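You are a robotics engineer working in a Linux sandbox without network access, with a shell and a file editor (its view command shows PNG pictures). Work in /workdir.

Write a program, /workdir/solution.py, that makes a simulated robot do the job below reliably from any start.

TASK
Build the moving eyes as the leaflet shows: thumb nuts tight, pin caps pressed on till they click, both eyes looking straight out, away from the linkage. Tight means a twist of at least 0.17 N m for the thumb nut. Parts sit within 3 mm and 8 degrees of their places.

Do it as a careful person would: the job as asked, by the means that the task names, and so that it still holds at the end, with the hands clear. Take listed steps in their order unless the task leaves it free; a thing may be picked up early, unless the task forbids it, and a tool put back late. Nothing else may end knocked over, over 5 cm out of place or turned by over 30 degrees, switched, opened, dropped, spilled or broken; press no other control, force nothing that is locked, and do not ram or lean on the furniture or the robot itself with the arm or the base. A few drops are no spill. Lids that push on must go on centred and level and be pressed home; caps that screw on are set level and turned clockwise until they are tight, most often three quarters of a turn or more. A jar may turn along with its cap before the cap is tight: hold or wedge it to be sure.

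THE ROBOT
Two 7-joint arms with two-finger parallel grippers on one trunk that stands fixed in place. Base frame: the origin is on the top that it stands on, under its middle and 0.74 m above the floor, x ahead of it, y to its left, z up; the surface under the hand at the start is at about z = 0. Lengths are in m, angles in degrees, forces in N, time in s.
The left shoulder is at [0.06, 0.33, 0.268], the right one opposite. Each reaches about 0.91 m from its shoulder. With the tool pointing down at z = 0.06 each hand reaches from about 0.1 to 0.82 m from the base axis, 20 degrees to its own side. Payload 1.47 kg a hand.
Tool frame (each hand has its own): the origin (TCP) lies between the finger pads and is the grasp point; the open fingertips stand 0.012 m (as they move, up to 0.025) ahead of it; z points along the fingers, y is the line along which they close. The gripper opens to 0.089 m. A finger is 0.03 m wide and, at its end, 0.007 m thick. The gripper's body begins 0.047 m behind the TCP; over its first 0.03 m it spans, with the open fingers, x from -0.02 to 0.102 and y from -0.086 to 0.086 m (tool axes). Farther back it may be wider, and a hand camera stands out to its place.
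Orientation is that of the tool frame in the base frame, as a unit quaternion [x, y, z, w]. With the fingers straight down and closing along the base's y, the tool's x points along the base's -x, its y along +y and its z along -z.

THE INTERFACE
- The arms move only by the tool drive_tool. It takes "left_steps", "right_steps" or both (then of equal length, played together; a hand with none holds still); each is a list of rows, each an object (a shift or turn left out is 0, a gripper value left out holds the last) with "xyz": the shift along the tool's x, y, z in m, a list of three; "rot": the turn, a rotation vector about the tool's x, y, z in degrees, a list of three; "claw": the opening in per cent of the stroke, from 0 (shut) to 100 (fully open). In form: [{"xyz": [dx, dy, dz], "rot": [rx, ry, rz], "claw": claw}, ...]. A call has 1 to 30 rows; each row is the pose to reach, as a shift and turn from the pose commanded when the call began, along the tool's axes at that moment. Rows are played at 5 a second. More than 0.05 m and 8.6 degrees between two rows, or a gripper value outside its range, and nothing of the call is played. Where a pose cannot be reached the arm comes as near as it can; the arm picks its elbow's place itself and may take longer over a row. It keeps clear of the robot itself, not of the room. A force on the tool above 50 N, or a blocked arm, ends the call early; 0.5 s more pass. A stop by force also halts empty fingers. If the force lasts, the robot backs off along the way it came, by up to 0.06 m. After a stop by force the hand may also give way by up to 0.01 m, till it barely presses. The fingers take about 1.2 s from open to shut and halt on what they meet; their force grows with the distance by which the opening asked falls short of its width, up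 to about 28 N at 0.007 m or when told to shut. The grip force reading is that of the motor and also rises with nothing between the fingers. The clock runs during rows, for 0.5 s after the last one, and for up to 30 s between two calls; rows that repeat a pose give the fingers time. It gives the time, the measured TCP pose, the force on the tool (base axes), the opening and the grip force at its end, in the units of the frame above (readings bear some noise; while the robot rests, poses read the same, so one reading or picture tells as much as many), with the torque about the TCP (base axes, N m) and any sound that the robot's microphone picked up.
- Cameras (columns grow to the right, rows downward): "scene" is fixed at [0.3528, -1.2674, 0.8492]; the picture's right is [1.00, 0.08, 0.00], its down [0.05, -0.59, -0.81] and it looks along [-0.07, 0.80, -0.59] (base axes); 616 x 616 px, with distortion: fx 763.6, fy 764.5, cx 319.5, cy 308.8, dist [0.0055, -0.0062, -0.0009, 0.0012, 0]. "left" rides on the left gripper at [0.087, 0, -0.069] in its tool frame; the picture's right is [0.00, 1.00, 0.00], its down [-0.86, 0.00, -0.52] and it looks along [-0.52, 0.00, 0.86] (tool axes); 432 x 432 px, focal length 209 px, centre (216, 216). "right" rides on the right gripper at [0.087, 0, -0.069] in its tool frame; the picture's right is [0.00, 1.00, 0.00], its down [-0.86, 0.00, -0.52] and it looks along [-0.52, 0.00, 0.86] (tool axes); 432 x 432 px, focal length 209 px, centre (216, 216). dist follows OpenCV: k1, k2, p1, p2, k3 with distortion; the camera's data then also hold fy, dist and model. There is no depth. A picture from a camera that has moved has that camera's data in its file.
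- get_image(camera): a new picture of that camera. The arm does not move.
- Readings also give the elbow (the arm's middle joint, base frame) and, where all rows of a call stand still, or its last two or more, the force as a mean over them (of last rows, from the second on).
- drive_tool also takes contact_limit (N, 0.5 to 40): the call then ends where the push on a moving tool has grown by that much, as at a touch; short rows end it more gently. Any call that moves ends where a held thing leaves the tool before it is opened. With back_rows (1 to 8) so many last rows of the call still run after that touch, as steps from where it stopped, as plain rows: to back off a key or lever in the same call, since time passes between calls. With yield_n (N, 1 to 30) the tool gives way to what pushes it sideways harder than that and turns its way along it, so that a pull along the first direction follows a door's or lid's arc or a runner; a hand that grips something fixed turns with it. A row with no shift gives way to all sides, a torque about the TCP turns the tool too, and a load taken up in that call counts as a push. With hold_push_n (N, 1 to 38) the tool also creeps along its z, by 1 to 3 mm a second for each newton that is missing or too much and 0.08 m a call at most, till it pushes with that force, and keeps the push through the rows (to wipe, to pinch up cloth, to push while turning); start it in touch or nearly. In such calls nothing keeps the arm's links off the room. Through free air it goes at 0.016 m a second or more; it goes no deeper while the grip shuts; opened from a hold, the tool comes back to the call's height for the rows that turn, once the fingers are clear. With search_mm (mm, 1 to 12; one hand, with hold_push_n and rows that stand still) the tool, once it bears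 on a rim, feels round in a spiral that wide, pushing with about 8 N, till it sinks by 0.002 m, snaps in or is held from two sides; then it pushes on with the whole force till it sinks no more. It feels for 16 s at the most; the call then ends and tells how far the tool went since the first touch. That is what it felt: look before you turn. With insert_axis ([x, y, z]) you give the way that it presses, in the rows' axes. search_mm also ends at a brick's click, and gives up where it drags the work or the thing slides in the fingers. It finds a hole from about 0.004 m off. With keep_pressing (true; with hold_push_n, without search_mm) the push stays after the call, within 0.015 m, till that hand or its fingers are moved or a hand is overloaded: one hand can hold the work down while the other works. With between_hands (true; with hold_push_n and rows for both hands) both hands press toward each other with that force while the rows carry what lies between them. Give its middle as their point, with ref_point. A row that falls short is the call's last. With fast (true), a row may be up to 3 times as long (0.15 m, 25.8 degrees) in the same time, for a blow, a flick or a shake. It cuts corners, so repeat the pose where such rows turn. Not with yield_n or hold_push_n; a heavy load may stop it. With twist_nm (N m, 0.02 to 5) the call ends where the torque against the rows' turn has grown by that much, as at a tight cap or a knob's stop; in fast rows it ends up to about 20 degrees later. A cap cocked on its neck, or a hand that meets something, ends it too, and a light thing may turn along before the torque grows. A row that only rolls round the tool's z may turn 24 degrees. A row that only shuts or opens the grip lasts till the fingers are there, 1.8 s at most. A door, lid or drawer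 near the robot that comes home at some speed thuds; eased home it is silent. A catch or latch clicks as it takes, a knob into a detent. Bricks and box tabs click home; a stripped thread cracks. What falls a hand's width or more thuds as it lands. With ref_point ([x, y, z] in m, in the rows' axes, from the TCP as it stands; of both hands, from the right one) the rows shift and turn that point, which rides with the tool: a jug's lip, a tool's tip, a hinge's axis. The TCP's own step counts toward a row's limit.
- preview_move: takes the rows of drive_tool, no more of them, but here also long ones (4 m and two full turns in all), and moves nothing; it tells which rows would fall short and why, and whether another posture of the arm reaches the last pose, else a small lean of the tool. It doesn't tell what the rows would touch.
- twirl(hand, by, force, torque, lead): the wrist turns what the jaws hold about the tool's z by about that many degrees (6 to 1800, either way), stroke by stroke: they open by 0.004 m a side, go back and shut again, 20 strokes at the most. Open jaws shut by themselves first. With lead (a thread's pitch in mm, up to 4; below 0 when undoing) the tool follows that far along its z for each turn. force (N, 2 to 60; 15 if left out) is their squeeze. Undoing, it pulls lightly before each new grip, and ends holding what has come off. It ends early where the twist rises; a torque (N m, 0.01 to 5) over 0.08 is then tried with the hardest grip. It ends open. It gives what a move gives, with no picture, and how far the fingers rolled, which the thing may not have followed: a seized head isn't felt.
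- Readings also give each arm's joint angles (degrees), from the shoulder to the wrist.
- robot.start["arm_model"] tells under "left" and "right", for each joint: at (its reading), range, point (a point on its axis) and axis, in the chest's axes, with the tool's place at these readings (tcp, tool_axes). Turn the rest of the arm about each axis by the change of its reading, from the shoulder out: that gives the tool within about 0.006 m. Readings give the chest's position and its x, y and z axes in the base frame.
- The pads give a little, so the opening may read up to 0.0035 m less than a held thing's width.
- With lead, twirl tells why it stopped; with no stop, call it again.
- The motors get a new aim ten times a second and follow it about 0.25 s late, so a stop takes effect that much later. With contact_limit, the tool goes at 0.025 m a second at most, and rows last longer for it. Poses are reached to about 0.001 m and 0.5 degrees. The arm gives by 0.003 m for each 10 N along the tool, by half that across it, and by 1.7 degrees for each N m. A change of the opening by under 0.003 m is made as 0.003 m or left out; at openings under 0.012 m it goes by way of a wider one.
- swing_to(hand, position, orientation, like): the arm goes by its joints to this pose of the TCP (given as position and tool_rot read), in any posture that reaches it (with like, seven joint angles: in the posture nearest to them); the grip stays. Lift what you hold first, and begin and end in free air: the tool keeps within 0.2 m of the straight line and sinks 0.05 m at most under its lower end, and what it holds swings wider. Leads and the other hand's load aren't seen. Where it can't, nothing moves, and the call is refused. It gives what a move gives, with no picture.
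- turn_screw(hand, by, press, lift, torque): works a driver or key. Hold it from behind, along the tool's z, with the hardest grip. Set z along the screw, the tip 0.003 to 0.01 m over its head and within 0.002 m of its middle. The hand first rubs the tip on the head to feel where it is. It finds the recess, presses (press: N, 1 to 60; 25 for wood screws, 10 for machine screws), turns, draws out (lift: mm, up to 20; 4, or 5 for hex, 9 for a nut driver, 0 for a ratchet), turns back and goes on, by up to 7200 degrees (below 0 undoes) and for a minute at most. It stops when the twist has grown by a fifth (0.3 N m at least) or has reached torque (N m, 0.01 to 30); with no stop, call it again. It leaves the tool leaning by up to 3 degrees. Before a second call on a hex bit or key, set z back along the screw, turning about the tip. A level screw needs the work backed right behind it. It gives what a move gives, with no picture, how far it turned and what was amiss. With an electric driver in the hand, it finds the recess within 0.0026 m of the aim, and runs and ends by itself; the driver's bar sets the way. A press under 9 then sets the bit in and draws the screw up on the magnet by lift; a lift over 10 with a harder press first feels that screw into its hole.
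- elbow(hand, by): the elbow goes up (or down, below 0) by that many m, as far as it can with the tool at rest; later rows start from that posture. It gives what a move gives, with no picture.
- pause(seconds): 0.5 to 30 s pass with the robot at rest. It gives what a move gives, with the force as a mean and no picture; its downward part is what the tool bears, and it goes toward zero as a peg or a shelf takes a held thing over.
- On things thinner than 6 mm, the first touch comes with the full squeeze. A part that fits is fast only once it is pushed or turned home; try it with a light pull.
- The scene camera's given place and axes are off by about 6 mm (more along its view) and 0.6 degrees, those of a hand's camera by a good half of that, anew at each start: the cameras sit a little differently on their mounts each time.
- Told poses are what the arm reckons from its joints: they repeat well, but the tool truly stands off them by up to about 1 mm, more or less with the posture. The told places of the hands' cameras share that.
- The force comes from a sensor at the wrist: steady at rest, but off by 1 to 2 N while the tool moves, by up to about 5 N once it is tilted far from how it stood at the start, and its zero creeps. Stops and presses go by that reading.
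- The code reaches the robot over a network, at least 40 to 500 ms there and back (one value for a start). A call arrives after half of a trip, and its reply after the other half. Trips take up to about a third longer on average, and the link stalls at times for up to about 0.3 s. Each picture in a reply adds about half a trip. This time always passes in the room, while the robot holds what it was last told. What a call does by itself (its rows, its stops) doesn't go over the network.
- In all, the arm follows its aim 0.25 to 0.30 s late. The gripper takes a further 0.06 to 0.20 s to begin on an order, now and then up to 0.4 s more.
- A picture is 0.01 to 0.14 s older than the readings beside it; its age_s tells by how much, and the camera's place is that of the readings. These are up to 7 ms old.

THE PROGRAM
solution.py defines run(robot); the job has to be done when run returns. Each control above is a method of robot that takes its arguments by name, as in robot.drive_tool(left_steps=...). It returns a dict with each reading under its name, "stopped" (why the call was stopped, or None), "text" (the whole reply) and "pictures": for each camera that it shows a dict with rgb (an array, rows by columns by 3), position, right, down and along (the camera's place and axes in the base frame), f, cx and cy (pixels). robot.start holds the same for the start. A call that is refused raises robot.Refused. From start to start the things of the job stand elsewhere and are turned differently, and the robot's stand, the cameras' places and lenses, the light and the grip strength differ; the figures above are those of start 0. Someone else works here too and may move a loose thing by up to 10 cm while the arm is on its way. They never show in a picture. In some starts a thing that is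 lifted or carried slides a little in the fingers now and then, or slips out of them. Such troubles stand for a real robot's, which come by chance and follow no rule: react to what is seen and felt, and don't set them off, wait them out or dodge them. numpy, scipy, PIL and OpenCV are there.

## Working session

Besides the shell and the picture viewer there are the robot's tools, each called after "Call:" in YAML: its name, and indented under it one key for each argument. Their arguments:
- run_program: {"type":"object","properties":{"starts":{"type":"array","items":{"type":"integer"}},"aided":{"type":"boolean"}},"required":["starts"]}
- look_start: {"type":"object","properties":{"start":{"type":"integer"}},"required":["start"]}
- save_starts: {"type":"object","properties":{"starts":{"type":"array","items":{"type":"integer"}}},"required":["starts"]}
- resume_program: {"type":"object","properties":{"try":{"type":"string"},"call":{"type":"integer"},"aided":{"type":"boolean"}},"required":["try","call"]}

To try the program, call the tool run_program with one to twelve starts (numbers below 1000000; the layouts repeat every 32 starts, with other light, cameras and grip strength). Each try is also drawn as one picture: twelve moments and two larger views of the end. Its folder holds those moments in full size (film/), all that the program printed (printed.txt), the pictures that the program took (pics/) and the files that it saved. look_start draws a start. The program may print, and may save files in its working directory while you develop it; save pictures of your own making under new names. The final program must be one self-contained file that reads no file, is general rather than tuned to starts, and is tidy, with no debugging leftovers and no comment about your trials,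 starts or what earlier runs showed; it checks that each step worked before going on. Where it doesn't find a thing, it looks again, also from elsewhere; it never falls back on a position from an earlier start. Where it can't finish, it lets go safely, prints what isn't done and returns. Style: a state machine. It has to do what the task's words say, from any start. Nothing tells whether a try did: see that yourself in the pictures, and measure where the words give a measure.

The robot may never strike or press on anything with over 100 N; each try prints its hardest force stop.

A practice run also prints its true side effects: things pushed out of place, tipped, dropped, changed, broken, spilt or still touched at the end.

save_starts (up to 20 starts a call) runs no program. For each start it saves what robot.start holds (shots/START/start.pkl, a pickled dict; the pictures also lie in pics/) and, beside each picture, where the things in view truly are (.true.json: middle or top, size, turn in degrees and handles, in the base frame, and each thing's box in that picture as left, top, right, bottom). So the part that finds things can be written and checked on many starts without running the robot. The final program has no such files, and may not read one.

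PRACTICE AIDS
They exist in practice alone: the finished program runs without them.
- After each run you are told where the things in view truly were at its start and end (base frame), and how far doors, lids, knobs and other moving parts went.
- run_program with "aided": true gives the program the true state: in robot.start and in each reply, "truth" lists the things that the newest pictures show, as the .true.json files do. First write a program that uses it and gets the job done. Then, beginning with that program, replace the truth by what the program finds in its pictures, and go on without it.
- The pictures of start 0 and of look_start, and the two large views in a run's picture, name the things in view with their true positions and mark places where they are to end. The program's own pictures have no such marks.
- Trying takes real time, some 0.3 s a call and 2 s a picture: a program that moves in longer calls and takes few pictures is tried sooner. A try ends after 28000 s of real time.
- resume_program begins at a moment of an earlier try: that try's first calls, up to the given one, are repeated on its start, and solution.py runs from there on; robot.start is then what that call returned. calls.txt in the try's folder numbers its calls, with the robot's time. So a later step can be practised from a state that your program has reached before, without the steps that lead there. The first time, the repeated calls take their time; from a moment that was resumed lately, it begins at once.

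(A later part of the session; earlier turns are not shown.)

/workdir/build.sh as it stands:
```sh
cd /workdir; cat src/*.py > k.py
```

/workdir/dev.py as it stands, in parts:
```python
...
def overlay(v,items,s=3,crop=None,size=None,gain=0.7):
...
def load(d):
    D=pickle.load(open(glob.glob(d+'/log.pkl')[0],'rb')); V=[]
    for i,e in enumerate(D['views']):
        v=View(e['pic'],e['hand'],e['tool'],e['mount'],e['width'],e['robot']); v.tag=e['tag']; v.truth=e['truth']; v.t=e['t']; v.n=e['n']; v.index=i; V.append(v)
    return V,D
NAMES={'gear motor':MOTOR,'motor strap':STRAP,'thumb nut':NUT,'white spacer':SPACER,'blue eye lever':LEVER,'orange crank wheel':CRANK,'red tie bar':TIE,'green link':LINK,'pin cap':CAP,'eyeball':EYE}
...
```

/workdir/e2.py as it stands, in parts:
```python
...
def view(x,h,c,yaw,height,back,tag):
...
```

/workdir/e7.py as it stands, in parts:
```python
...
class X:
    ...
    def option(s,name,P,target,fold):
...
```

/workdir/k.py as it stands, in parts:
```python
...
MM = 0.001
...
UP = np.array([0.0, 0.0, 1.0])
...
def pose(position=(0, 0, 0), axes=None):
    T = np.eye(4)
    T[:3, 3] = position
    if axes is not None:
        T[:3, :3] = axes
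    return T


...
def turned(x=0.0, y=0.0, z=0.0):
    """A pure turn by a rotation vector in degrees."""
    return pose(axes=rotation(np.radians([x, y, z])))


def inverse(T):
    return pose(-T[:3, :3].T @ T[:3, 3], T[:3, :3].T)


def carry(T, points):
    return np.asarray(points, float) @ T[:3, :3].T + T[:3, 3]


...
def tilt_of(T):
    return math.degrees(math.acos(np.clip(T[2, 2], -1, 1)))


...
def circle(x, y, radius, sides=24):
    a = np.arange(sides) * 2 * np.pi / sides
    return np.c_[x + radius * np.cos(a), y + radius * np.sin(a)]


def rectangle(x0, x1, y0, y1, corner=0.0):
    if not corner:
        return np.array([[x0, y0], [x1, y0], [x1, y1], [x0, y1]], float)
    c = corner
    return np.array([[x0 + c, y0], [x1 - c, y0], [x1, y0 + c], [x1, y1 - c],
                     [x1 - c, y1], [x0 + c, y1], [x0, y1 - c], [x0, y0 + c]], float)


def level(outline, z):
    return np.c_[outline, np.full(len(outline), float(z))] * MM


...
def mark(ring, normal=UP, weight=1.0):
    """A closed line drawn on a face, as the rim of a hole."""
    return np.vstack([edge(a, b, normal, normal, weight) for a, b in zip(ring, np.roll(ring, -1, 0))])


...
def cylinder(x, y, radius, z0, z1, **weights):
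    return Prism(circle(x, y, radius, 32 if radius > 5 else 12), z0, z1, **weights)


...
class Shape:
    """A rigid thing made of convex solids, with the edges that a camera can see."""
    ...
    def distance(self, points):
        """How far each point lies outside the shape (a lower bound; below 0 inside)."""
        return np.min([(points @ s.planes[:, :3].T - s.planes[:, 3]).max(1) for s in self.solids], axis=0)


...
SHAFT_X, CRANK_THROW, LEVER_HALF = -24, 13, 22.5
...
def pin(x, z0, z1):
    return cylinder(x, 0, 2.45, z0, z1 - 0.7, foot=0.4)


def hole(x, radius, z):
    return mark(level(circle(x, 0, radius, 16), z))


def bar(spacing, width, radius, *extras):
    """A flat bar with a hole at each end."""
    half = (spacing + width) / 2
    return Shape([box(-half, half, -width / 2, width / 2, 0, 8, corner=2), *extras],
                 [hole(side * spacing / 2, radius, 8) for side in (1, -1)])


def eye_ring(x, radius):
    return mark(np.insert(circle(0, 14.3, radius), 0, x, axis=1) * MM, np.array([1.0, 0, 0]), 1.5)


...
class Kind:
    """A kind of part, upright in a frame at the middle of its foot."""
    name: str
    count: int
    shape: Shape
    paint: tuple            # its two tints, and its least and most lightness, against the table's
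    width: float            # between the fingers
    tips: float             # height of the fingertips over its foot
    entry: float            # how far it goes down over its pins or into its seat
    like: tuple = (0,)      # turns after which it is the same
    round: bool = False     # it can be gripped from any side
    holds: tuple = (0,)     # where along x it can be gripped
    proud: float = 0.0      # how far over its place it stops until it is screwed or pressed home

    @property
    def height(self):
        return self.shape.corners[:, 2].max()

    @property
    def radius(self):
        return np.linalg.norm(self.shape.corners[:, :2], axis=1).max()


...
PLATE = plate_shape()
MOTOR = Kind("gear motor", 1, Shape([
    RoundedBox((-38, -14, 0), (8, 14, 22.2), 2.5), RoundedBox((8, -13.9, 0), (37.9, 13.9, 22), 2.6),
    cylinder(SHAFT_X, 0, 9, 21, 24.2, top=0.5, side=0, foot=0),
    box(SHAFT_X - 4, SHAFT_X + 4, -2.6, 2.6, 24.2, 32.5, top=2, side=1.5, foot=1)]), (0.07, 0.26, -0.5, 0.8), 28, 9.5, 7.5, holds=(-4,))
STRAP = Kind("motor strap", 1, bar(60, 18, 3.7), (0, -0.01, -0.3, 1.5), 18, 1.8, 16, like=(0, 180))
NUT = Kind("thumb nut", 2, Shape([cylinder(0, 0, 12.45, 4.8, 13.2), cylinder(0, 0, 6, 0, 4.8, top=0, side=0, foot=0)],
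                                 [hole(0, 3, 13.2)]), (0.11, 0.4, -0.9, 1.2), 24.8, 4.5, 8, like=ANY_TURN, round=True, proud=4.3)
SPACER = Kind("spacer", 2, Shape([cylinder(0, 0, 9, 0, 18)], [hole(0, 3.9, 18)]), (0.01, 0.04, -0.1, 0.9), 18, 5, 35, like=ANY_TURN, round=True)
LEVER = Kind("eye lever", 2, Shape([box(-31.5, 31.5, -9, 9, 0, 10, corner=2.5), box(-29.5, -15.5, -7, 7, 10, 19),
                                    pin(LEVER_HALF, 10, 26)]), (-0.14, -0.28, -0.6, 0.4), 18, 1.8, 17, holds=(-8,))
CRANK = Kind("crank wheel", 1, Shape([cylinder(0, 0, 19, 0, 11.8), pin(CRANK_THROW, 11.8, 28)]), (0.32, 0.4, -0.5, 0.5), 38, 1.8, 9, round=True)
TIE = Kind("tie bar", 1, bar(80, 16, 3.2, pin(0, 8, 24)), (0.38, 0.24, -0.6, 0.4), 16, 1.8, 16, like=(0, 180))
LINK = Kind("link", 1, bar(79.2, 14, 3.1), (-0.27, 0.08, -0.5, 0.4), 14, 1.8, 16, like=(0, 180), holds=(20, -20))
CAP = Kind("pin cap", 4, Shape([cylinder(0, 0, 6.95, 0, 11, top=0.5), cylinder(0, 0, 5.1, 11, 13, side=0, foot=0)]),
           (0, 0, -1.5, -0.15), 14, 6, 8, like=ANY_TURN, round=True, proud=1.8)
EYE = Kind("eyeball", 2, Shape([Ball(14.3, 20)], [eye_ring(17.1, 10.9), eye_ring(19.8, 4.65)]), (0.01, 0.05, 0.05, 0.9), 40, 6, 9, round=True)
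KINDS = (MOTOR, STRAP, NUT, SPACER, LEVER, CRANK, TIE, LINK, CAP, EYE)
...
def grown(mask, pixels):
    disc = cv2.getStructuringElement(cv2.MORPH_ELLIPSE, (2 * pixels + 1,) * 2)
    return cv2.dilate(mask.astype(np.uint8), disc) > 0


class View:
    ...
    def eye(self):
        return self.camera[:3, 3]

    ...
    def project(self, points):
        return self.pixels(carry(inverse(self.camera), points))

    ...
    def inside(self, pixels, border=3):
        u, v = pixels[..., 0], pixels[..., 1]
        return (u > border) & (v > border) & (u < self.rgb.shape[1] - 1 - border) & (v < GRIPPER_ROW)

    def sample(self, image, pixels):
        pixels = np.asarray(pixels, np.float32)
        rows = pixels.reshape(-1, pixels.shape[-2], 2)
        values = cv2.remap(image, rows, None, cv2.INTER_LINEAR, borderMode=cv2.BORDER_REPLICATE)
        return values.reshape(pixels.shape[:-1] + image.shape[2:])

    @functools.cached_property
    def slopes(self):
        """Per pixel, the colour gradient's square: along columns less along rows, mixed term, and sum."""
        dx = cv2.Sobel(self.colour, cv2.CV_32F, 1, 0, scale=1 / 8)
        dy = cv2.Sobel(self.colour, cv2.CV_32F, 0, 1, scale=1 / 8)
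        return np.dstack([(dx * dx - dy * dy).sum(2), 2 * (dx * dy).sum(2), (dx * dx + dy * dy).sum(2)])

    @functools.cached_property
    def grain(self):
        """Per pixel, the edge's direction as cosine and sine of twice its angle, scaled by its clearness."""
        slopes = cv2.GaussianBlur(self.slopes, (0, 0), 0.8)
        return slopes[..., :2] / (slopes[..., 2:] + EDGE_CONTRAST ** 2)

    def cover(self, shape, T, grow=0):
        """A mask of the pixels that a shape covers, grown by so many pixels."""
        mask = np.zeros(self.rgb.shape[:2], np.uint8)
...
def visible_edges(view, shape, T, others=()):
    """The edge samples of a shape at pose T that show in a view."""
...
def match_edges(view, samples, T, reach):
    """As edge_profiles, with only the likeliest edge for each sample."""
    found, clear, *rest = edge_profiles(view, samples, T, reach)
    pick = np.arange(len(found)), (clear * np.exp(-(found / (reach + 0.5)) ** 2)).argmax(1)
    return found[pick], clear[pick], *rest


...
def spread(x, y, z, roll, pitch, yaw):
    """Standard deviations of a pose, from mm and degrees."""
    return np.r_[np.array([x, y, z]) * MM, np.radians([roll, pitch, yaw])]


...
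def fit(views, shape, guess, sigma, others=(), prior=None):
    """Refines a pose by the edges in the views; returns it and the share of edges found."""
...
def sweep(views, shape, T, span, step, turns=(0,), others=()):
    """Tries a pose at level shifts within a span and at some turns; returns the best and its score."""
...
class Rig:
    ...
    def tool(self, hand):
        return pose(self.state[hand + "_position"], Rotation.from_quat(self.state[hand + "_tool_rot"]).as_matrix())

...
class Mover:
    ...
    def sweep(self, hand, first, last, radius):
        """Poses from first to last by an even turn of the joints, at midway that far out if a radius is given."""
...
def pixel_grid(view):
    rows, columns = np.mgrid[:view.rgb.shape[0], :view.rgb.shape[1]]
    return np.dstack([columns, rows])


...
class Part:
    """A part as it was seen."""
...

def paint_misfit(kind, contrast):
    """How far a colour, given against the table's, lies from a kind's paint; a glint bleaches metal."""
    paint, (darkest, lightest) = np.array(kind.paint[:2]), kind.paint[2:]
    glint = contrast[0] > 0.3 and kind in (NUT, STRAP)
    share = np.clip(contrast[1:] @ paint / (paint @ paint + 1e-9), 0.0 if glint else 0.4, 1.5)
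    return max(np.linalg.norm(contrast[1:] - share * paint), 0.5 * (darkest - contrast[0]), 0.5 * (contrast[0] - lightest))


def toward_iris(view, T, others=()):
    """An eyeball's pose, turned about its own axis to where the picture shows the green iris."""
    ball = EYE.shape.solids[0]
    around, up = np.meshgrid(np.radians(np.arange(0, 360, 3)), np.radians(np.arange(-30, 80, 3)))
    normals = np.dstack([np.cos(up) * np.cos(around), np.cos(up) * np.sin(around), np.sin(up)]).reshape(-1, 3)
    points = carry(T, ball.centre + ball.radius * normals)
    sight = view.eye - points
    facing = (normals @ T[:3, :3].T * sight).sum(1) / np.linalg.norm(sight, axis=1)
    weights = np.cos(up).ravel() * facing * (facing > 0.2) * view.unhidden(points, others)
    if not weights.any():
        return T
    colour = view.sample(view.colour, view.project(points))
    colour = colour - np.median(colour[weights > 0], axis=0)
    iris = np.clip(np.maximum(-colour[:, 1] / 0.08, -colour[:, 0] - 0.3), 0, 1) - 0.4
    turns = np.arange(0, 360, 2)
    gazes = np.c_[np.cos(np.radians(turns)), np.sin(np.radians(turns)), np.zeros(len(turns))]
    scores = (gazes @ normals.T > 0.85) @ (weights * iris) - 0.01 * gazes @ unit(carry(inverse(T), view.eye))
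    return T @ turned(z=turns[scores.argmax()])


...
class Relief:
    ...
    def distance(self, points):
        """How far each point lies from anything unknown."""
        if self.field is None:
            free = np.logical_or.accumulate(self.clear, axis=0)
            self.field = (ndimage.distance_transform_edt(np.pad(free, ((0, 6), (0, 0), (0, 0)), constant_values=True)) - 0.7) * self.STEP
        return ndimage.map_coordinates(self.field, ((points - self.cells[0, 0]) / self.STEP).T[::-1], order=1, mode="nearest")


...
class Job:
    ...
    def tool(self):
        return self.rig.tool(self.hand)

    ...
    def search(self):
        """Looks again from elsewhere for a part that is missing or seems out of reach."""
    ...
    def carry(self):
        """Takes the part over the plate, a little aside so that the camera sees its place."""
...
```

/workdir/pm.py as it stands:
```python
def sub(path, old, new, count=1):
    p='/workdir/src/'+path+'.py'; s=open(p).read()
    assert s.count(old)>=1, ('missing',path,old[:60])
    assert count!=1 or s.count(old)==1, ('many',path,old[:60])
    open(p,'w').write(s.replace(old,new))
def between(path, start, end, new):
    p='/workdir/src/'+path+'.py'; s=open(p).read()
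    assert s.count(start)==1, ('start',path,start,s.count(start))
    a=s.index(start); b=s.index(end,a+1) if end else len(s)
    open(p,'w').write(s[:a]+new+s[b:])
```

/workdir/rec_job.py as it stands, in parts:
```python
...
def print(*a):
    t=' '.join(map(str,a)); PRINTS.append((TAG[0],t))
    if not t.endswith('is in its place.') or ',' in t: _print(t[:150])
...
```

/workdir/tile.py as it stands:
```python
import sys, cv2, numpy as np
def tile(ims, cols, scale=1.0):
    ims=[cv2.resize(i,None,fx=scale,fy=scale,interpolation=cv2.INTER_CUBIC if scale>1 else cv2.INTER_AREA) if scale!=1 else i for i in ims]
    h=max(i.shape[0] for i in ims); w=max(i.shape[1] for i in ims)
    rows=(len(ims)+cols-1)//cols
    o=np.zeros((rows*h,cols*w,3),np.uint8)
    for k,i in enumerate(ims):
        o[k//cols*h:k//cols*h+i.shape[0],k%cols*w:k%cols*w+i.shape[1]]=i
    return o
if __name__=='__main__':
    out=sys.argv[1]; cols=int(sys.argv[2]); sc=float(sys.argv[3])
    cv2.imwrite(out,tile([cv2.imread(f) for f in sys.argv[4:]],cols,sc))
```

View /workdir/tmp/b.png

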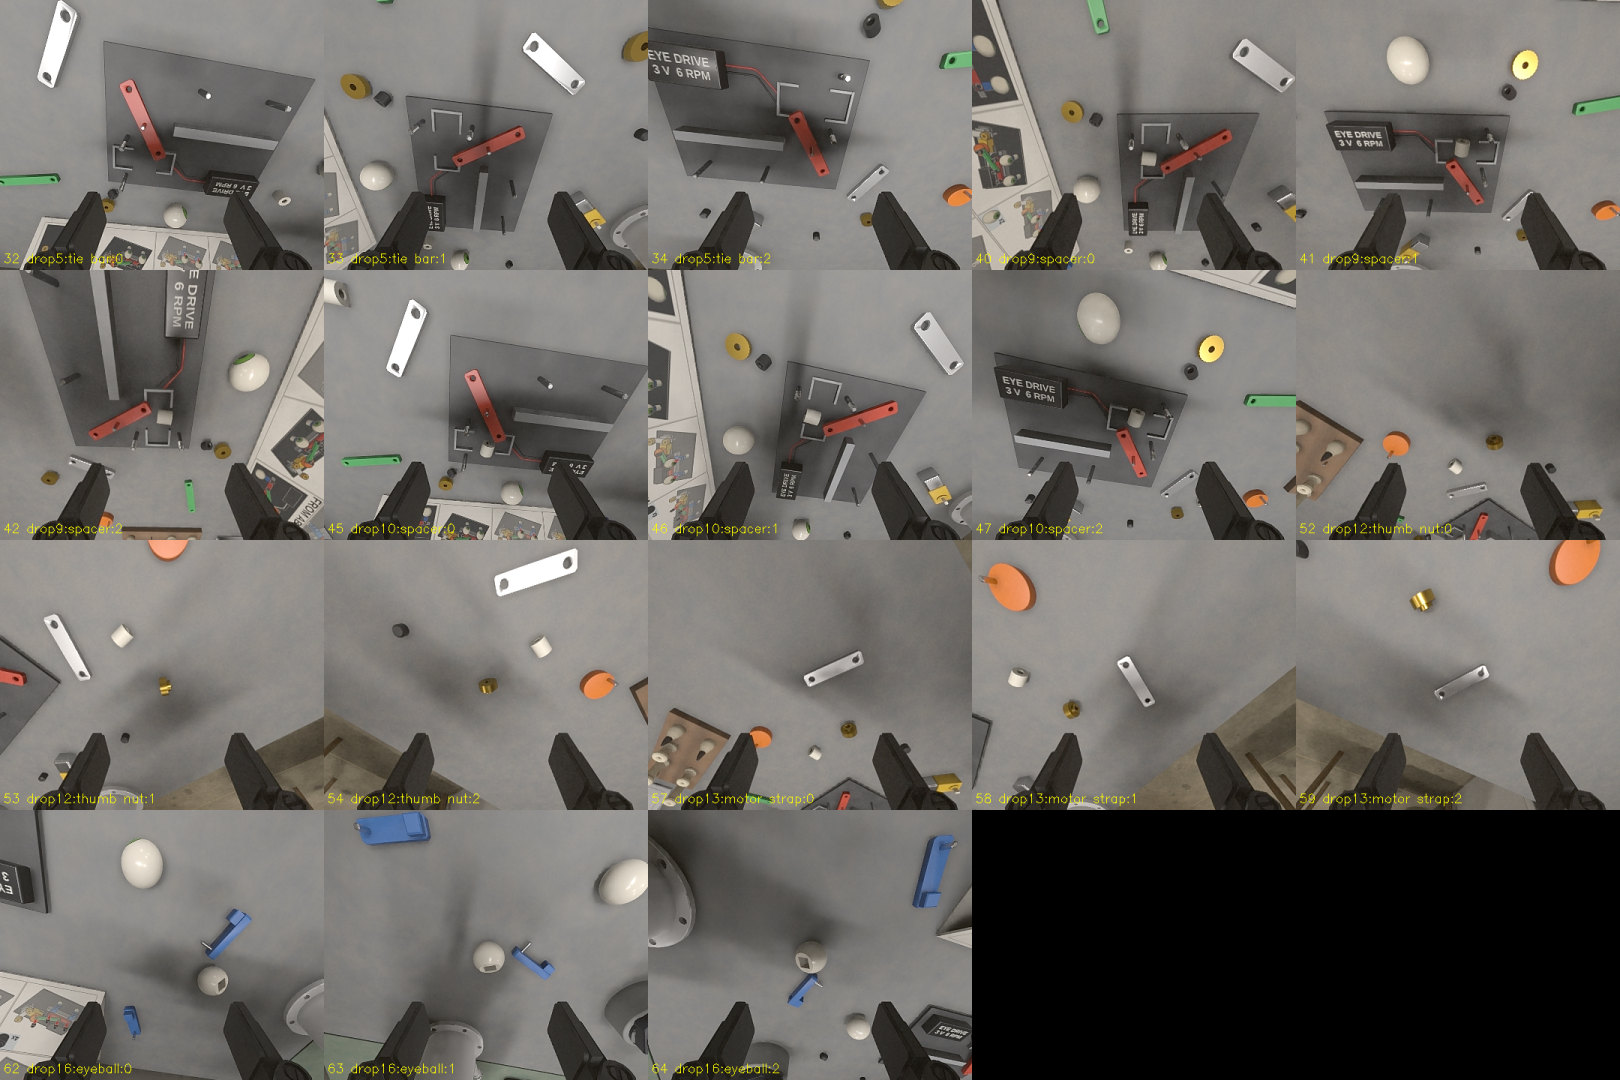

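```bash
cd /workdir && cp -r src tmp/src_021 && python3 - <<'E'
from dev import *
V,D=load('runs/023_start12')
ims=[]
def crop(i,p,r=0.035):
    v=V[i]; c=v.project(np.array(p)); s=r*v.f/np.linalg.norm(v.eye-p); k=200/s
    im=(255*(v.rgb[...,::-1]/220.).clip(0,1)**0.7).astype(np.uint8)
    return cv2.warpAffine(im,np.array([[k,0,200-k*c[0]],[0,k,200-k*c[1]]]),(400,400),flags=cv2.INTER_CUBIC)
for i in (62,63,64): ims.append(crop(i,[0.201,0.174,0.018]))
ims.append(crop(63,[0.165,0.122,0.009],0.045))
for i in (52,53,54,59): ims.append(crop(i,[0.373,-0.427,0.013],0.025))
cv2.imwrite('tmp/a.png',tile(ims,4,1))
print([t for t in V[63].truth if t['tilt']>5])
E
```

```text
[{'name': 'white spacer', 'centre': [0.432, -0.375, 0.008], 'size': [0.018, 0.018, 0.018], 'yaw': 43.0, 'tilt': 90, 'foot_top_z': [-0.003, 0.02]}, {'name': 'white spacer', 'centre': [0.422, -0.15, 0.017], 'size': [0.018, 0.018, 0.018], 'yaw': 128.0, 'tilt': 90, 'foot_top_z': [0.006, 0.029]}, {'name': 'blue eye lever', 'centre': [0.165, 0.122, 0.009], 'size': [0.063, 0.018, 0.026], 'yaw': 25.0, 'tilt': 90, 'foot_top_z': [0.0, 0.018]}, {'name': 'eyeball', 'centre': [0.201, 0.174, 0.018], 'size': [0.04, 0.04, 0.034], 'yaw': 73.0, 'tilt': 144, 'foot_top_z': [-0.008, 0.044]}, {'name': 'thumb nut', 'centre': [0.373, -0.427, 0.013], 'size': [0.025, 0.025, 0.013], 'yaw': -165.0, 'tilt': 90, 'foot_top_z': [-0.005, 0.03]}, {'name': 'pin cap', 'centre': [0.113, -0.049, 0.007], 'size': [0.014, 0.014, 0.013], 'yaw': 23.0, 'tilt': 90, 'foot_top_z': [-0.002, 0.015]}]
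```

View /workdir/tmp/a.png

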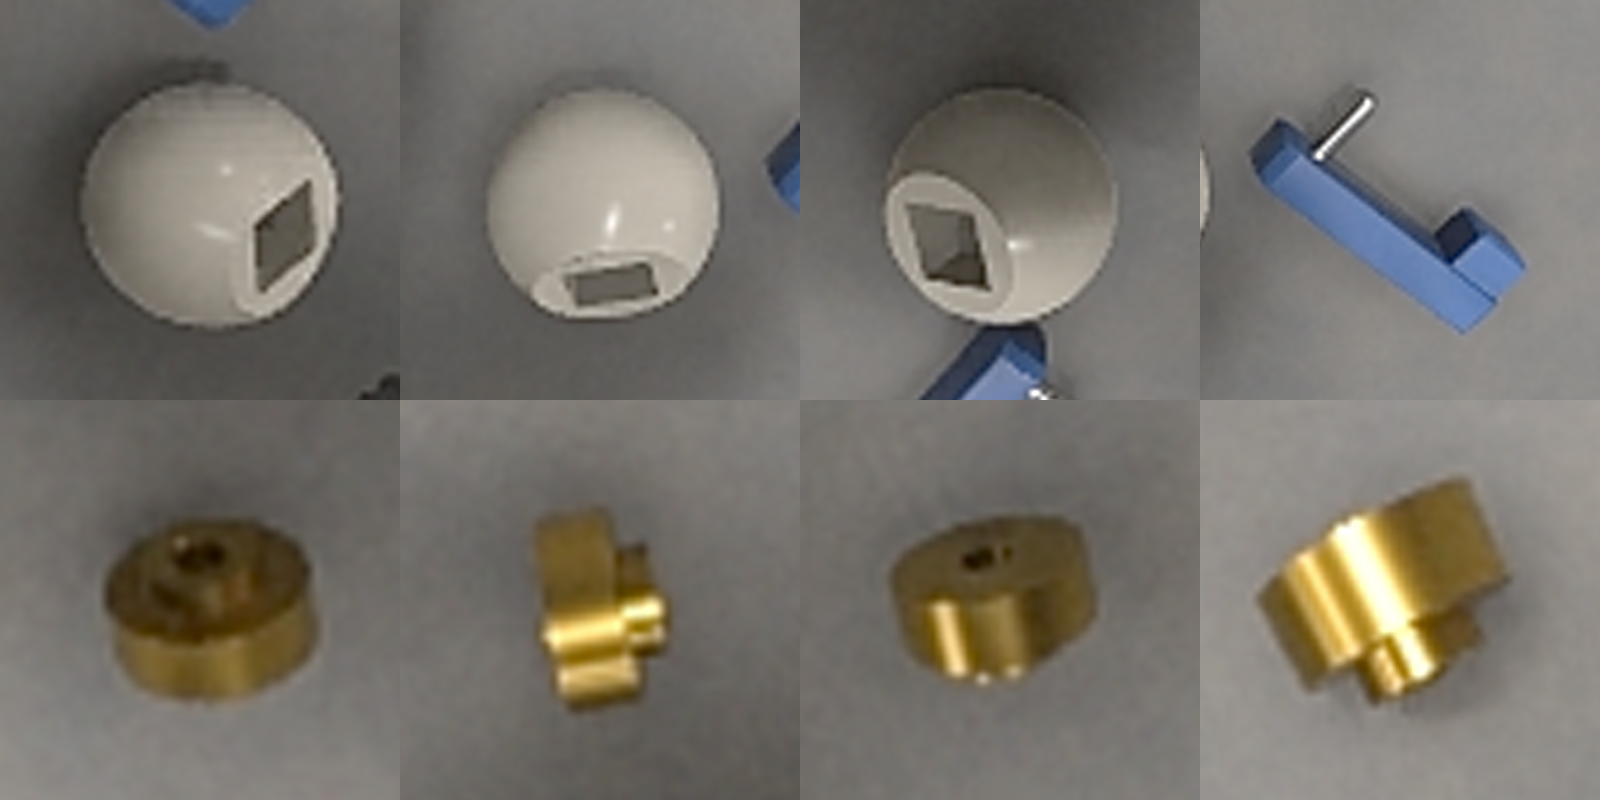

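```bash
cd /workdir && cat > src/ka_stray.py <<'E'


# ---------------------------------------------------------------- parts that lie anyhow

VOXEL = 1.5 * MM


def surfaces(view, things):
    """Per pixel, the depth of the nearest known surface and the number of its face; the table is face 0."""
    rays = view.rays(pixel_grid(view))
    depth, faces, count = view.eye[2] / np.maximum(-rays[..., 2], 1e-3), np.zeros(rays.shape[:2], int), 1
    for shape, T in things:
        for solid in shape.solids:
            where = view.cover(Shape([solid]), T, 1)
            speed = rays[where] @ T[:3, :3] @ solid.planes[:, :3].T + 1e-12
            when = (solid.planes[:, 3] - solid.planes[:, :3] @ carry(inverse(T), view.eye)) / speed
            entries = np.where(speed < 0, when, 0)
            hit = entries.max(1) < np.minimum(np.where(speed > 0, when, np.inf).min(1), depth[where])
            where[where] = hit
            depth[where], faces[where] = entries.max(1)[hit], count + entries.argmax(1)[hit] * isinstance(solid, Prism)
            count += len(solid.planes)
    return depth, faces


class Clues:
    """What a view tells of a missing part, per pixel: 1 where it seems to lie, -1 where it does not, else 0."""

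    def __init__(self, view, kind, tint, things):
        self.view = view
        self.depth, faces = surfaces(view, things)
        labels = np.where(view.blocked, faces.max() + 1, faces)
        present, labels, areas = np.unique(labels, return_inverse=True, return_counts=True)
        labels = labels.reshape(faces.shape)
        usual = np.array([ndimage.median(view.colour[..., k], labels, range(len(present))) for k in range(3)]).T
        odd = view.colour - usual[labels]
        size = 2 * min(round(1.5 * kind.width * MM * view.f / view.eye[2]) + 6, 70) + 1
        odd -= (cv2.medianBlur(np.clip(odd * 80 + 128, 0, 255).astype(np.uint8), size) - 127.5) / 80
        alike = paint_misfit(kind, np.dstack([np.minimum(odd[..., 0], 0.4), view.colour[..., 1:] - tint])) < 0.06
        stands_out = np.linalg.norm(odd * [1, 1.6, 1.6], axis=2) > 0.15
        seam = ndimage.maximum_filter(faces, 3) != ndimage.minimum_filter(faces, 3)
        unsure = alike & (seam | (areas[labels] < 2500)) & (np.linalg.norm(usual[labels][..., 1:] - view.colour[..., 1:], axis=2) < 0.1)
        self.map = np.where(alike & stands_out, np.where(unsure, 0.3, 1), np.where(unsure | stands_out, -0.3, -1)).astype(np.float32)
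        self.map[view.blocked] = 0

    def at(self, points):
        """The clue for each point of a grid in space; 0 where it is hidden."""
        local = carry(inverse(self.view.camera), points)
        pixels = self.view.pixels(local)
        seen = self.view.inside(pixels) & (local[..., 2] < self.view.sample(self.depth.astype(np.float32), pixels) + 2 * MM)
        return self.view.sample(self.map, pixels) * seen

    def patches(self, kind):
        """Yields a point for each patch that could be the part."""
        labels, _ = ndimage.label(grown(~grown(~grown(self.map > 0.5, 1), 2), 1))
        for label, window in enumerate(ndimage.find_objects(labels), 1):
            pixels = (np.argwhere(labels[window] == label) + [window[0].start, window[1].start])[:, ::-1]
            depth = np.median(self.depth[window]) - 6 * MM
            area = len(pixels) * (depth / self.view.f) ** 2 / (2 * kind.radius * kind.width * MM)
            if 0.2 < area < 2.5 and depth < 0.55 and np.ptp(pixels, axis=0).max() * depth / self.view.f < 3.6 * kind.radius:
                yield self.view.eye + depth * self.view.rays(pixels.mean(0))


@functools.lru_cache(maxsize=None)
def skin(kind):
    """Points a little under the surface of a part's painted body, about its middle."""
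    low, high = kind.shape.corners.min(0), kind.shape.corners.max(0)
    points = np.random.default_rng(0).uniform(low, high, (30000, 3))
    return points[abs(kind.shape.distance(points) + 1.2 * MM) < 0.4 * MM][:120] - kind.middle


def attitudes(kind):
    """Rotation matrices for all the ways in which a part may lie."""
    if kind.round:
        angles = [(yaw, tilt, spin) for tilt in range(0, 181, 15) for spin in (range(0, 360, 45) if len(kind.like) == 1 else (0,))
                  for yaw in np.linspace(0, 360, max(1, round(24 * math.sin(math.radians(tilt)))), endpoint=False)]
        return Rotation.from_euler("ZYZ", angles, degrees=True).as_matrix()
    angles = itertools.product(range(0, 360 // len(kind.like), 10), range(-45, 46, 9), range(0, 360, 30))
    return Rotation.from_euler("ZYX", list(angles), degrees=True).as_matrix()


def nestle(volume, origin, kind, start):
    """Shifts the part, in each of its attitudes, to where it best fills a volume of clues; returns poses and scores."""
    axes = attitudes(kind)
    offsets = (skin(kind) @ axes.transpose(0, 2, 1) / VOXEL).astype(np.float32)
    places = np.tile((start - origin) / VOXEL, (len(axes), 1))

    def filled(places):
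        index = np.clip(np.rint(places[:, None] + offsets).astype(int), 0, np.array(volume.shape) - 1)
        return volume[index[..., 0], index[..., 1], index[..., 2]].mean(1)

    scores = filled(places)
    for length, way in itertools.product((4, 4, 2, 2, 1, 1, 0.5), np.vstack([np.eye(3), -np.eye(3)])):
        tried = filled(places + length * way)
        places[tried > scores] += length * way
        scores = np.maximum(scores, tried)
    return [pose(origin + place * VOXEL, R) @ pose(-kind.middle) for place, R in zip(places, axes)], scores


def locate(clues, kind, point, things):
    """The part near a point that best explains views from several sides, in whatever pose; or None."""
    origin, views = point * [1, 1, 0] - [0.09, 0.09, 3 * VOXEL], [clue.view for clue in clues]
    grid = origin + np.moveaxis(np.mgrid[:120, :120, :68], 0, -1) * VOXEL
    votes = np.array([clue.at(grid) for clue in clues])
    volume = (votes.mean(0) + votes.min(0)) / 2
    likely = volume > -0.3
    likely[likely] = np.min([shape.distance(carry(inverse(T), grid[likely])) for shape, T in things], axis=0) < -MM
    volume[likely | (grid[..., 2] < 0)] = -1
    volume = ndimage.gaussian_filter(volume, 0.7)
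    dense, found = ndimage.gaussian_filter(np.maximum(volume, -0.3), 0.25 * kind.width * MM / VOXEL), []
    for _ in range(3):
        peak = grid[np.unravel_index(dense.argmax(), dense.shape)]
        near = np.linalg.norm(grid - peak, axis=-1) < 1.6 * kind.radius
        if dense.max() < 0.05 or not (volume[near] > 0.2).any():
            break
        dense[near] = -1
        poses, scores = nestle(volume, origin, kind, grid[near & (volume > 0.2)].mean(0))
        best = [k for k in np.argsort(-scores)[:1500 if kind is EYE else 150] if scores[k] > max(scores.max() - 0.2, 0.0)]
        swept = [(*sweep(views, kind.shape, poses[k], MM, MM, others=things), scores[k]) for k in best]
        for T, _, _ in sorted(swept, key=lambda option: -option[1] - 0.5 * option[2])[:14]:
            T, support = fit(views, kind.shape, T, spread(3, 3, 3, 8, 8, 8), things)
            index = (carry(T, skin(kind) + kind.middle) - origin) / VOXEL
            filled = ndimage.map_coordinates(volume, index.T, order=1, mode="nearest").mean()
            found.append(Part(kind, T, support * (0.6 + 0.4 * filled)))
    return max(found, key=lambda part: part.merit, default=None)
E
python3 - <<'E'
from pm import *
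between('j_table','def paint_misfit','def toward_iris','''def paint_misfit(kind, contrast):
    """How far colours, given against the table's, lie from a kind's paint; a glint bleaches metal."""
    paint, (darkest, lightest), light = np.array(kind.paint[:2]), kind.paint[2:], contrast[..., 0]
    glint = (light > 0.3) & (kind in (NUT, STRAP))
    share = np.clip(contrast[..., 1:] @ paint / (paint @ paint + 1e-9), np.where(glint, 0.0, 0.4), 1.5)
    return np.maximum(np.linalg.norm(contrast[..., 1:] - share[..., None] * paint, axis=-1),
                      0.5 * np.maximum(darkest - light, light - lightest))


''')
sub('d_models','''    @property
    def radius(self):''','''    @functools.cached_property
    def middle(self):
        """About where its weight lies."""
        hulls = [ConvexHull(solid.corners) for solid in self.shape.solids]
        return np.average([(hull.min_bound + hull.max_bound) / 2 for hull in hulls], 0, [hull.volume for hull in hulls])

    @property
    def radius(self):''')
sub('d_models','''def hole(x, radius, z):
    return mark(level(circle(x, 0, radius, 16), z))''','''def hole(x, radius, z):
    """The rim of a hole, in a top face or, at z = 0, in the foot."""
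    return mark(level(circle(x, 0, radius, 16), z), UP if z else -UP)''')
sub('d_models',"[hole(side * spacing / 2, radius, 8) for side in (1, -1)]","[hole(side * spacing / 2, radius, z) for side in (1, -1) for z in (0, 8)]")
sub('d_models','''cylinder(0, 0, 6, 0, 4.8, top=0, side=0, foot=0)],
                                 [hole(0, 3, 13.2)])''','''cylinder(0, 0, 6, 0, 4.8, top=0, side=0.3, foot=0.3)],
                                 [hole(0, 3, 13.2), hole(0, 3, 0)])''')
sub('d_models',"[hole(0, 3.9, 18)]","[hole(0, 3.9, 18), hole(0, 3.9, 0)]")
sub('d_models',"[eye_ring(17.1, 10.9), eye_ring(19.8, 4.65)]","[eye_ring(17.1, 10.9), eye_ring(19.8, 4.65), hole(0, 14, 0), mark(level(rectangle(-7.3, 7.3, -7.3, 7.3), 0), -UP, 1.5)]")
sub('d_models',"cylinder(0, 0, 5.1, 11, 13, side=0, foot=0)]),","cylinder(0, 0, 5.1, 11, 13, side=0, foot=0)], [hole(0, 2.5, 0)]),")
E
sh build.sh; cat > d25.py <<'E'
from dev import *
import sys,re
np.set_printoptions(precision=1,suppress=True)
KN={k.name:k for k in KINDS}
ims=[]
for r in sorted(glob.glob('runs/'+sys.argv[1]+'*')):
    V,D=load(r); groups={}
    for v in V:
        if v.tag.startswith('drop'): groups.setdefault(v.tag.rsplit(':',1)[0],[]).append(v)
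    for g,vs in groups.items():
        if len(vs)<2 or (len(sys.argv)>2 and not re.search(sys.argv[2],g)): continue
        kind=KN[g.split(':')[1]]; s=D['views'][vs[0].index]['before']; p=vs[-1].tool[:3,3]
        things=[(PLATE,s['plate'])]+[(KN[n].shape,T) for n,T,_,_ in s['loose']]
        tr=[t for v in vs for t in v.truth if NAMES.get(t['name']) is kind]
        t=min(tr,key=lambda t:np.linalg.norm(np.array(t['centre'][:2])-p[:2]),default=None)
        t0=time.time(); cl=[Clues(v,kind,D['extra']['tints'][v.hand],things) for v in vs]; t1=time.time()
        part=locate(cl,kind,p,things)
        c=part and carry(part.pose,(kind.shape.corners.min(0)+kind.shape.corners.max(0))/2)
        print(r[9:],g,len(vs),f'{t1-t0:.1f}s {time.time()-t1:.1f}s',[len(list(c_.patches(kind))) for c_ in cl],part and (round(part.merit,2),round(tilt_of(part.pose)),t and (c-t['centre'])*1e3),t and t['tilt'])
        q=c if part else p*[1,1,0]
        for v,k in zip(vs[:2],cl):
            cc=v.project(q); sc=100/(0.06*v.f/np.linalg.norm(v.eye-q)); A=np.array([[sc,0,100-sc*cc[0]],[0,sc,100-sc*cc[1]]])
            ims.append(overlay(v,[(kind.shape,part.pose)]+things[:1],crop='auto',size=200) if part else np.zeros((200,200,3),np.uint8))
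            ims.append(cv2.cvtColor(cv2.warpAffine((k.map*127+128).astype(np.uint8),A,(200,200)),cv2.COLOR_GRAY2BGR))
cv2.imwrite('tmp/a.png',tile(ims[:64],8,1))
E
python3 d25.py 023
```

```text
start12 drop5:tie bar 3 0.5s 2.4s [1, 1, 1] (np.float64(0.68), 2, array([-0.4,  0. ,  0.1])) 4
start12 drop9:spacer 3 0.5s 3.7s [10, 5, 10] (np.float64(0.83), 91, array([-0.4, -1. ,  1.3])) 90
start12 drop10:spacer 3 0.5s 3.8s [6, 13, 14] (np.float64(0.76), 91, array([-0.4, -1. ,  1.2])) 90
start12 drop12:thumb nut 3 0.4s 1.2s [7, 3, 4] (np.float64(0.78), 90, array([-0.6, -1. , -0.3])) 90
start12 drop13:motor strap 3 0.5s 1.7s [3, 1, 3] (np.float64(0.62), 1, array([-0.5, -0.4,  0.1])) 0
start12 drop16:eyeball 3 0.4s 6.5s [1, 2, 2] (np.float64(0.6), 61, array([-2.8, -0.6,  3.2])) 144
start4 drop7:crank wheel 3 0.4s 1.9s [1, 2, 1] (np.float64(0.43), 90, array([14.5, -5. ,  0.3])) 90
start4 drop16:gear motor 3 0.4s 2.2s [2, 6, 1] (np.float64(0.33), 178, array([  1.7, -29.8,  -9.1])) 0
start9 drop2:pin cap 3 0.4s 1.3s [4, 4, 5] None 0
start9 drop4:link 3 0.5s 1.6s [1, 1, 1] (np.float64(0.68), 4, array([0.2, 0.2, 0.6])) 180
start9 drop5:tie bar 3 0.5s 3.4s [1, 1, 1] (np.float64(0.8), 1, array([ 0.3, -0.1,  0.2])) 0
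start9 drop14:motor strap 3 0.5s 3.7s [8, 4, 2] (np.float64(0.4), 163, array([-0.3, -1.3,  1.8])) 20
```

View /workdir/tmp/a.png

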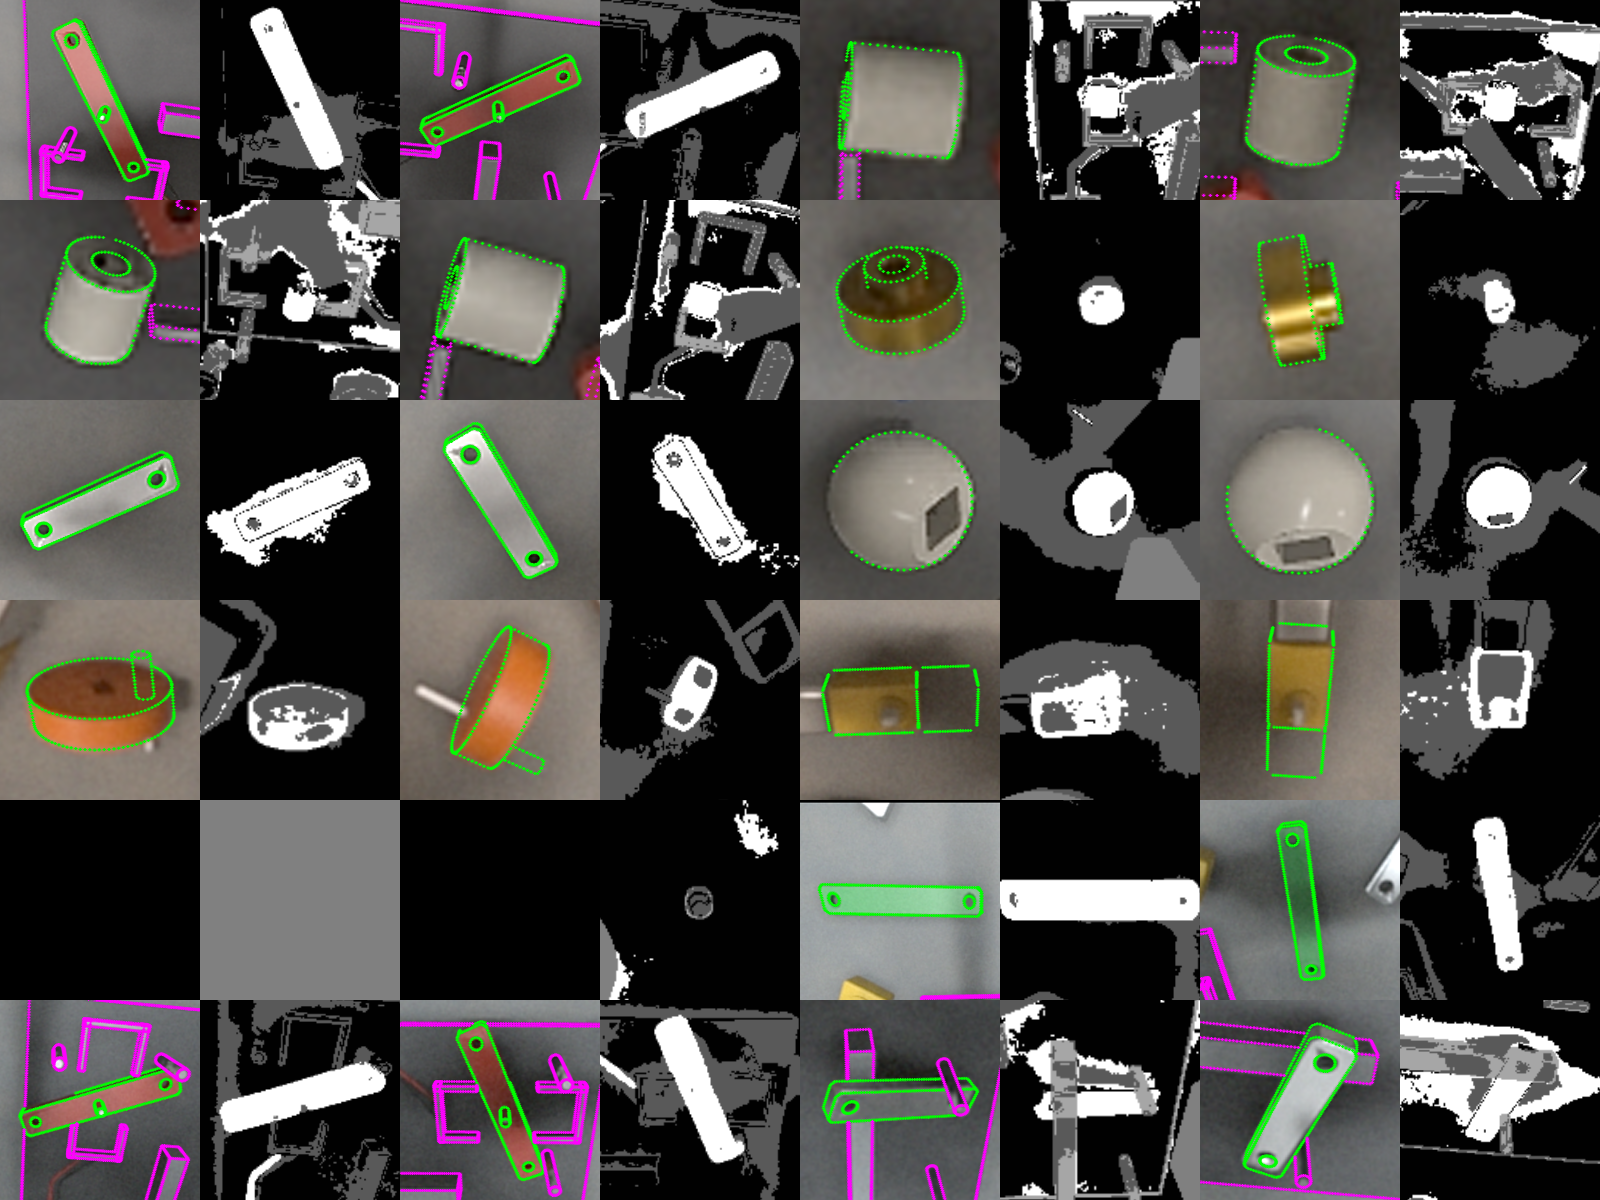

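```bash
cd /workdir && python3 - <<'E'
from pm import *
between('ka_stray','''
    def patches(self, kind):''','''

@functools''','')
sub('ka_stray','''    points = np.random.default_rng(0).uniform(low, high, (30000, 3))
''','''    points = np.random.default_rng(0).uniform(low, high, (30000, 3))
    points = points[points[:, 0] < 8 * MM] if kind is MOTOR else points
''')
sub('ka_stray','''        alike = paint_misfit(kind, np.dstack([np.minimum(odd[..., 0], 0.4), view.colour[..., 1:] - tint])) < 0.06
''','''        tints = view.colour[..., 1:] - tint
        tints /= np.maximum(np.linalg.norm(tints, axis=2, keepdims=True) / 0.3, 1)
        alike = paint_misfit(kind, np.dstack([np.minimum(odd[..., 0], 0.4), tints])) < 0.06
''')
between('ka_stray','def locate',None,'''def agreement(views, shape, T, things, reach):
    """The length of a shape's edges that the views show within so many pixels, less half of the rest."""
    total = 0.0
    for view in views:
        samples = visible_edges(view, shape, T, things)
        if len(samples):
            offsets, clear, _, _, weights = match_edges(view, samples, T, reach)
            total += weights @ (1.5 * clear * np.exp(-(offsets / (0.8 * reach)) ** 2) - 0.5)
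    return total


def look_alikes(kind, T):
    """The poses that have much the same outline as this one."""
    spins = range(0, 360, 10 if kind.round and len(kind.like) == 1 else 180)
    return [T @ pose(kind.middle) @ turned(x=flip) @ turned(z=spin) @ pose(-kind.middle) for flip in (0, 180) for spin in spins]


def locate(clues, kind, point, things):
    """The part near a point that best explains views from several sides, in whatever pose; or None."""
    origin, views = point * [1, 1, 0] - [0.09, 0.09, 3 * VOXEL], [clue.view for clue in clues]
    grid = origin + np.moveaxis(np.mgrid[:120, :120, :68], 0, -1) * VOXEL
    things = [(shape, T) for shape, T in things if shape.distance(carry(inverse(T), [point]))[0] < 0.2]
    votes = np.array([clue.at(grid) for clue in clues])
    volume = (votes.mean(0) + votes.min(0)) / 2
    for shape, T in things:
        volume[volume > -0.5] -= 2 * (shape.distance(carry(inverse(T), grid[volume > -0.5])) < -MM)
    volume = ndimage.gaussian_filter(np.where(grid[..., 2] < 0, -1, np.maximum(volume, -1)), 0.7)
    dense, found = ndimage.gaussian_filter(np.maximum(volume, -0.3), 0.25 * kind.width * MM / VOXEL), []

    def best_fit(poses, count):
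        poses = sorted(poses, key=lambda T: -agreement(views, kind.shape, T, things, 3))[:count]
        fits = [fit(views, kind.shape, T, spread(3, 3, 3, 8, 8, 8), things) for T in poses]
        return max(fits, key=lambda result: agreement(views, kind.shape, result[0], things, 1.5))

    for _ in range(3):
        near = np.linalg.norm(grid - grid[np.unravel_index(dense.argmax(), dense.shape)], axis=-1) < 1.6 * kind.radius
        if dense.max() < 0.05 or not (volume[near] > 0.2).any():
            break
        dense[near] = -1
        poses, scores = nestle(volume, origin, kind, grid[near & (volume > 0.2)].mean(0))
        order = np.argsort(-scores)[:1500 if kind is EYE else 150]
        T, _ = best_fit([poses[k] for k in order if scores[k] > scores.max() - 0.2], 14)
        T, support = best_fit(look_alikes(kind, T), 4)
        index = (carry(T, skin(kind) + kind.middle) - origin) / VOXEL
        found.append(Part(kind, T, support * (0.6 + 0.4 * ndimage.map_coordinates(volume, index.T, order=1, mode="nearest").mean())))
    return max(found, key=lambda part: part.merit, default=None)
''')
sub('d_models',"pin(CRANK_THROW, 11.8, 28)]),","pin(CRANK_THROW, 11.8, 28)], [hole(0, 3.5, 0)]),")
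E
sed -i 's/,\[len(list(c_.patches(kind))) for c_ in cl\]//' d25.py; sh build.sh; python3 d25.py 023
cat > d26.py <<'E'
from dev import *
KN={k.name:k for k in KINDS}
for r in ('runs/021_start3','runs/021_start12','runs/021_start7'):
    V,D=load(r)
    vs=[v for v in V if 'calibrate' in v.tag][:4]; s=[e for e in D['events'] if 'choose' in e['tag']][0]['snap']
    for v in vs: v.mount=s['mounts'][v.hand]
    things=[(PLATE,s['plate'])]+[(KN[n].shape,T) for n,T,_,_ in s['loose']]
    out=[]
    for kind in KINDS:
        cl=[Clues(v,kind,D['extra']['tints'][v.hand],things) for v in vs[:3]]
        for x in (-.055,.055):
            part=locate(cl,kind,carry(s['plate'],(x,0,0)),things)
            if part: out.append(f"{kind.name[-6:]} {part.merit:.2f} {(carry(inverse(s['plate'])@part.pose,kind.middle)*1e3).round()}")
    print(r,out)
E
python3 d26.py
```

```text
start12 drop5:tie bar 3 0.5s 2.4s (np.float64(0.82), 4, array([-0.6, -0.6, -0.1])) 4
start12 drop9:spacer 3 0.5s 3.2s (np.float64(0.82), 91, array([-0.4, -1. ,  1.3])) 90
start12 drop10:spacer 3 0.5s 3.4s (np.float64(0.73), 91, array([-0.4, -1. ,  1.1])) 90
start12 drop12:thumb nut 3 0.4s 1.0s (np.float64(0.8), 90, array([-0.6, -1. , -0.3])) 90
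start12 drop13:motor strap 3 0.4s 1.5s (np.float64(0.58), 2, array([-0.5, -0.5,  0.1])) 0
start12 drop16:eyeball 3 0.4s 4.8s (np.float64(0.51), 142, array([ 1. , -0.7,  0.1])) 144
start4 drop7:crank wheel 3 0.4s 1.6s (np.float64(0.52), 91, array([-0.2, -0.4, -0.1])) 90
start4 drop16:gear motor 3 0.4s 2.0s (np.float64(0.47), 6, array([ 0.9, -0.1,  2.6])) 0
start9 drop2:pin cap 3 0.5s 0.7s None 0
start9 drop4:link 3 0.5s 1.4s (np.float64(0.76), 1, array([0.3, 0.1, 0. ])) 180
start9 drop5:tie bar 3 0.5s 3.1s (np.float64(0.83), 1, array([ 0.1, -0.2, -0. ])) 0
start9 drop14:motor strap 3 0.5s 3.5s (np.float64(0.55), 19, array([-0.2, -0.3,  0.7])) 20
runs/021_start3 [' strap 0.26 [-57.  53.  36.]', 'spacer 0.39 [-52.  53.  38.]', 'ie bar 0.14 [-6. 63. 15.]']
runs/021_start12 [' strap 0.30 [-42.  53.  36.]', ' strap 0.29 [-45.  -8.  31.]', 'spacer 0.43 [-42.  56.  36.]', 'ie bar 0.20 [-11.  69.   7.]']
runs/021_start7 [' strap 0.37 [-6. -4. 26.]', ' strap 0.51 [-5. -2. 16.]', 'spacer 0.42 [-50.  62.  39.]', 'spacer 0.31 [-86.  -3.  20.]', ' lever 0.40 [-169.   -2.   17.]', 'ie bar 0.11 [-14.  77.  10.]', 'in cap 0.27 [-69.  88.  13.]', 'in cap 0.17 [32. 89.  4.]']
```

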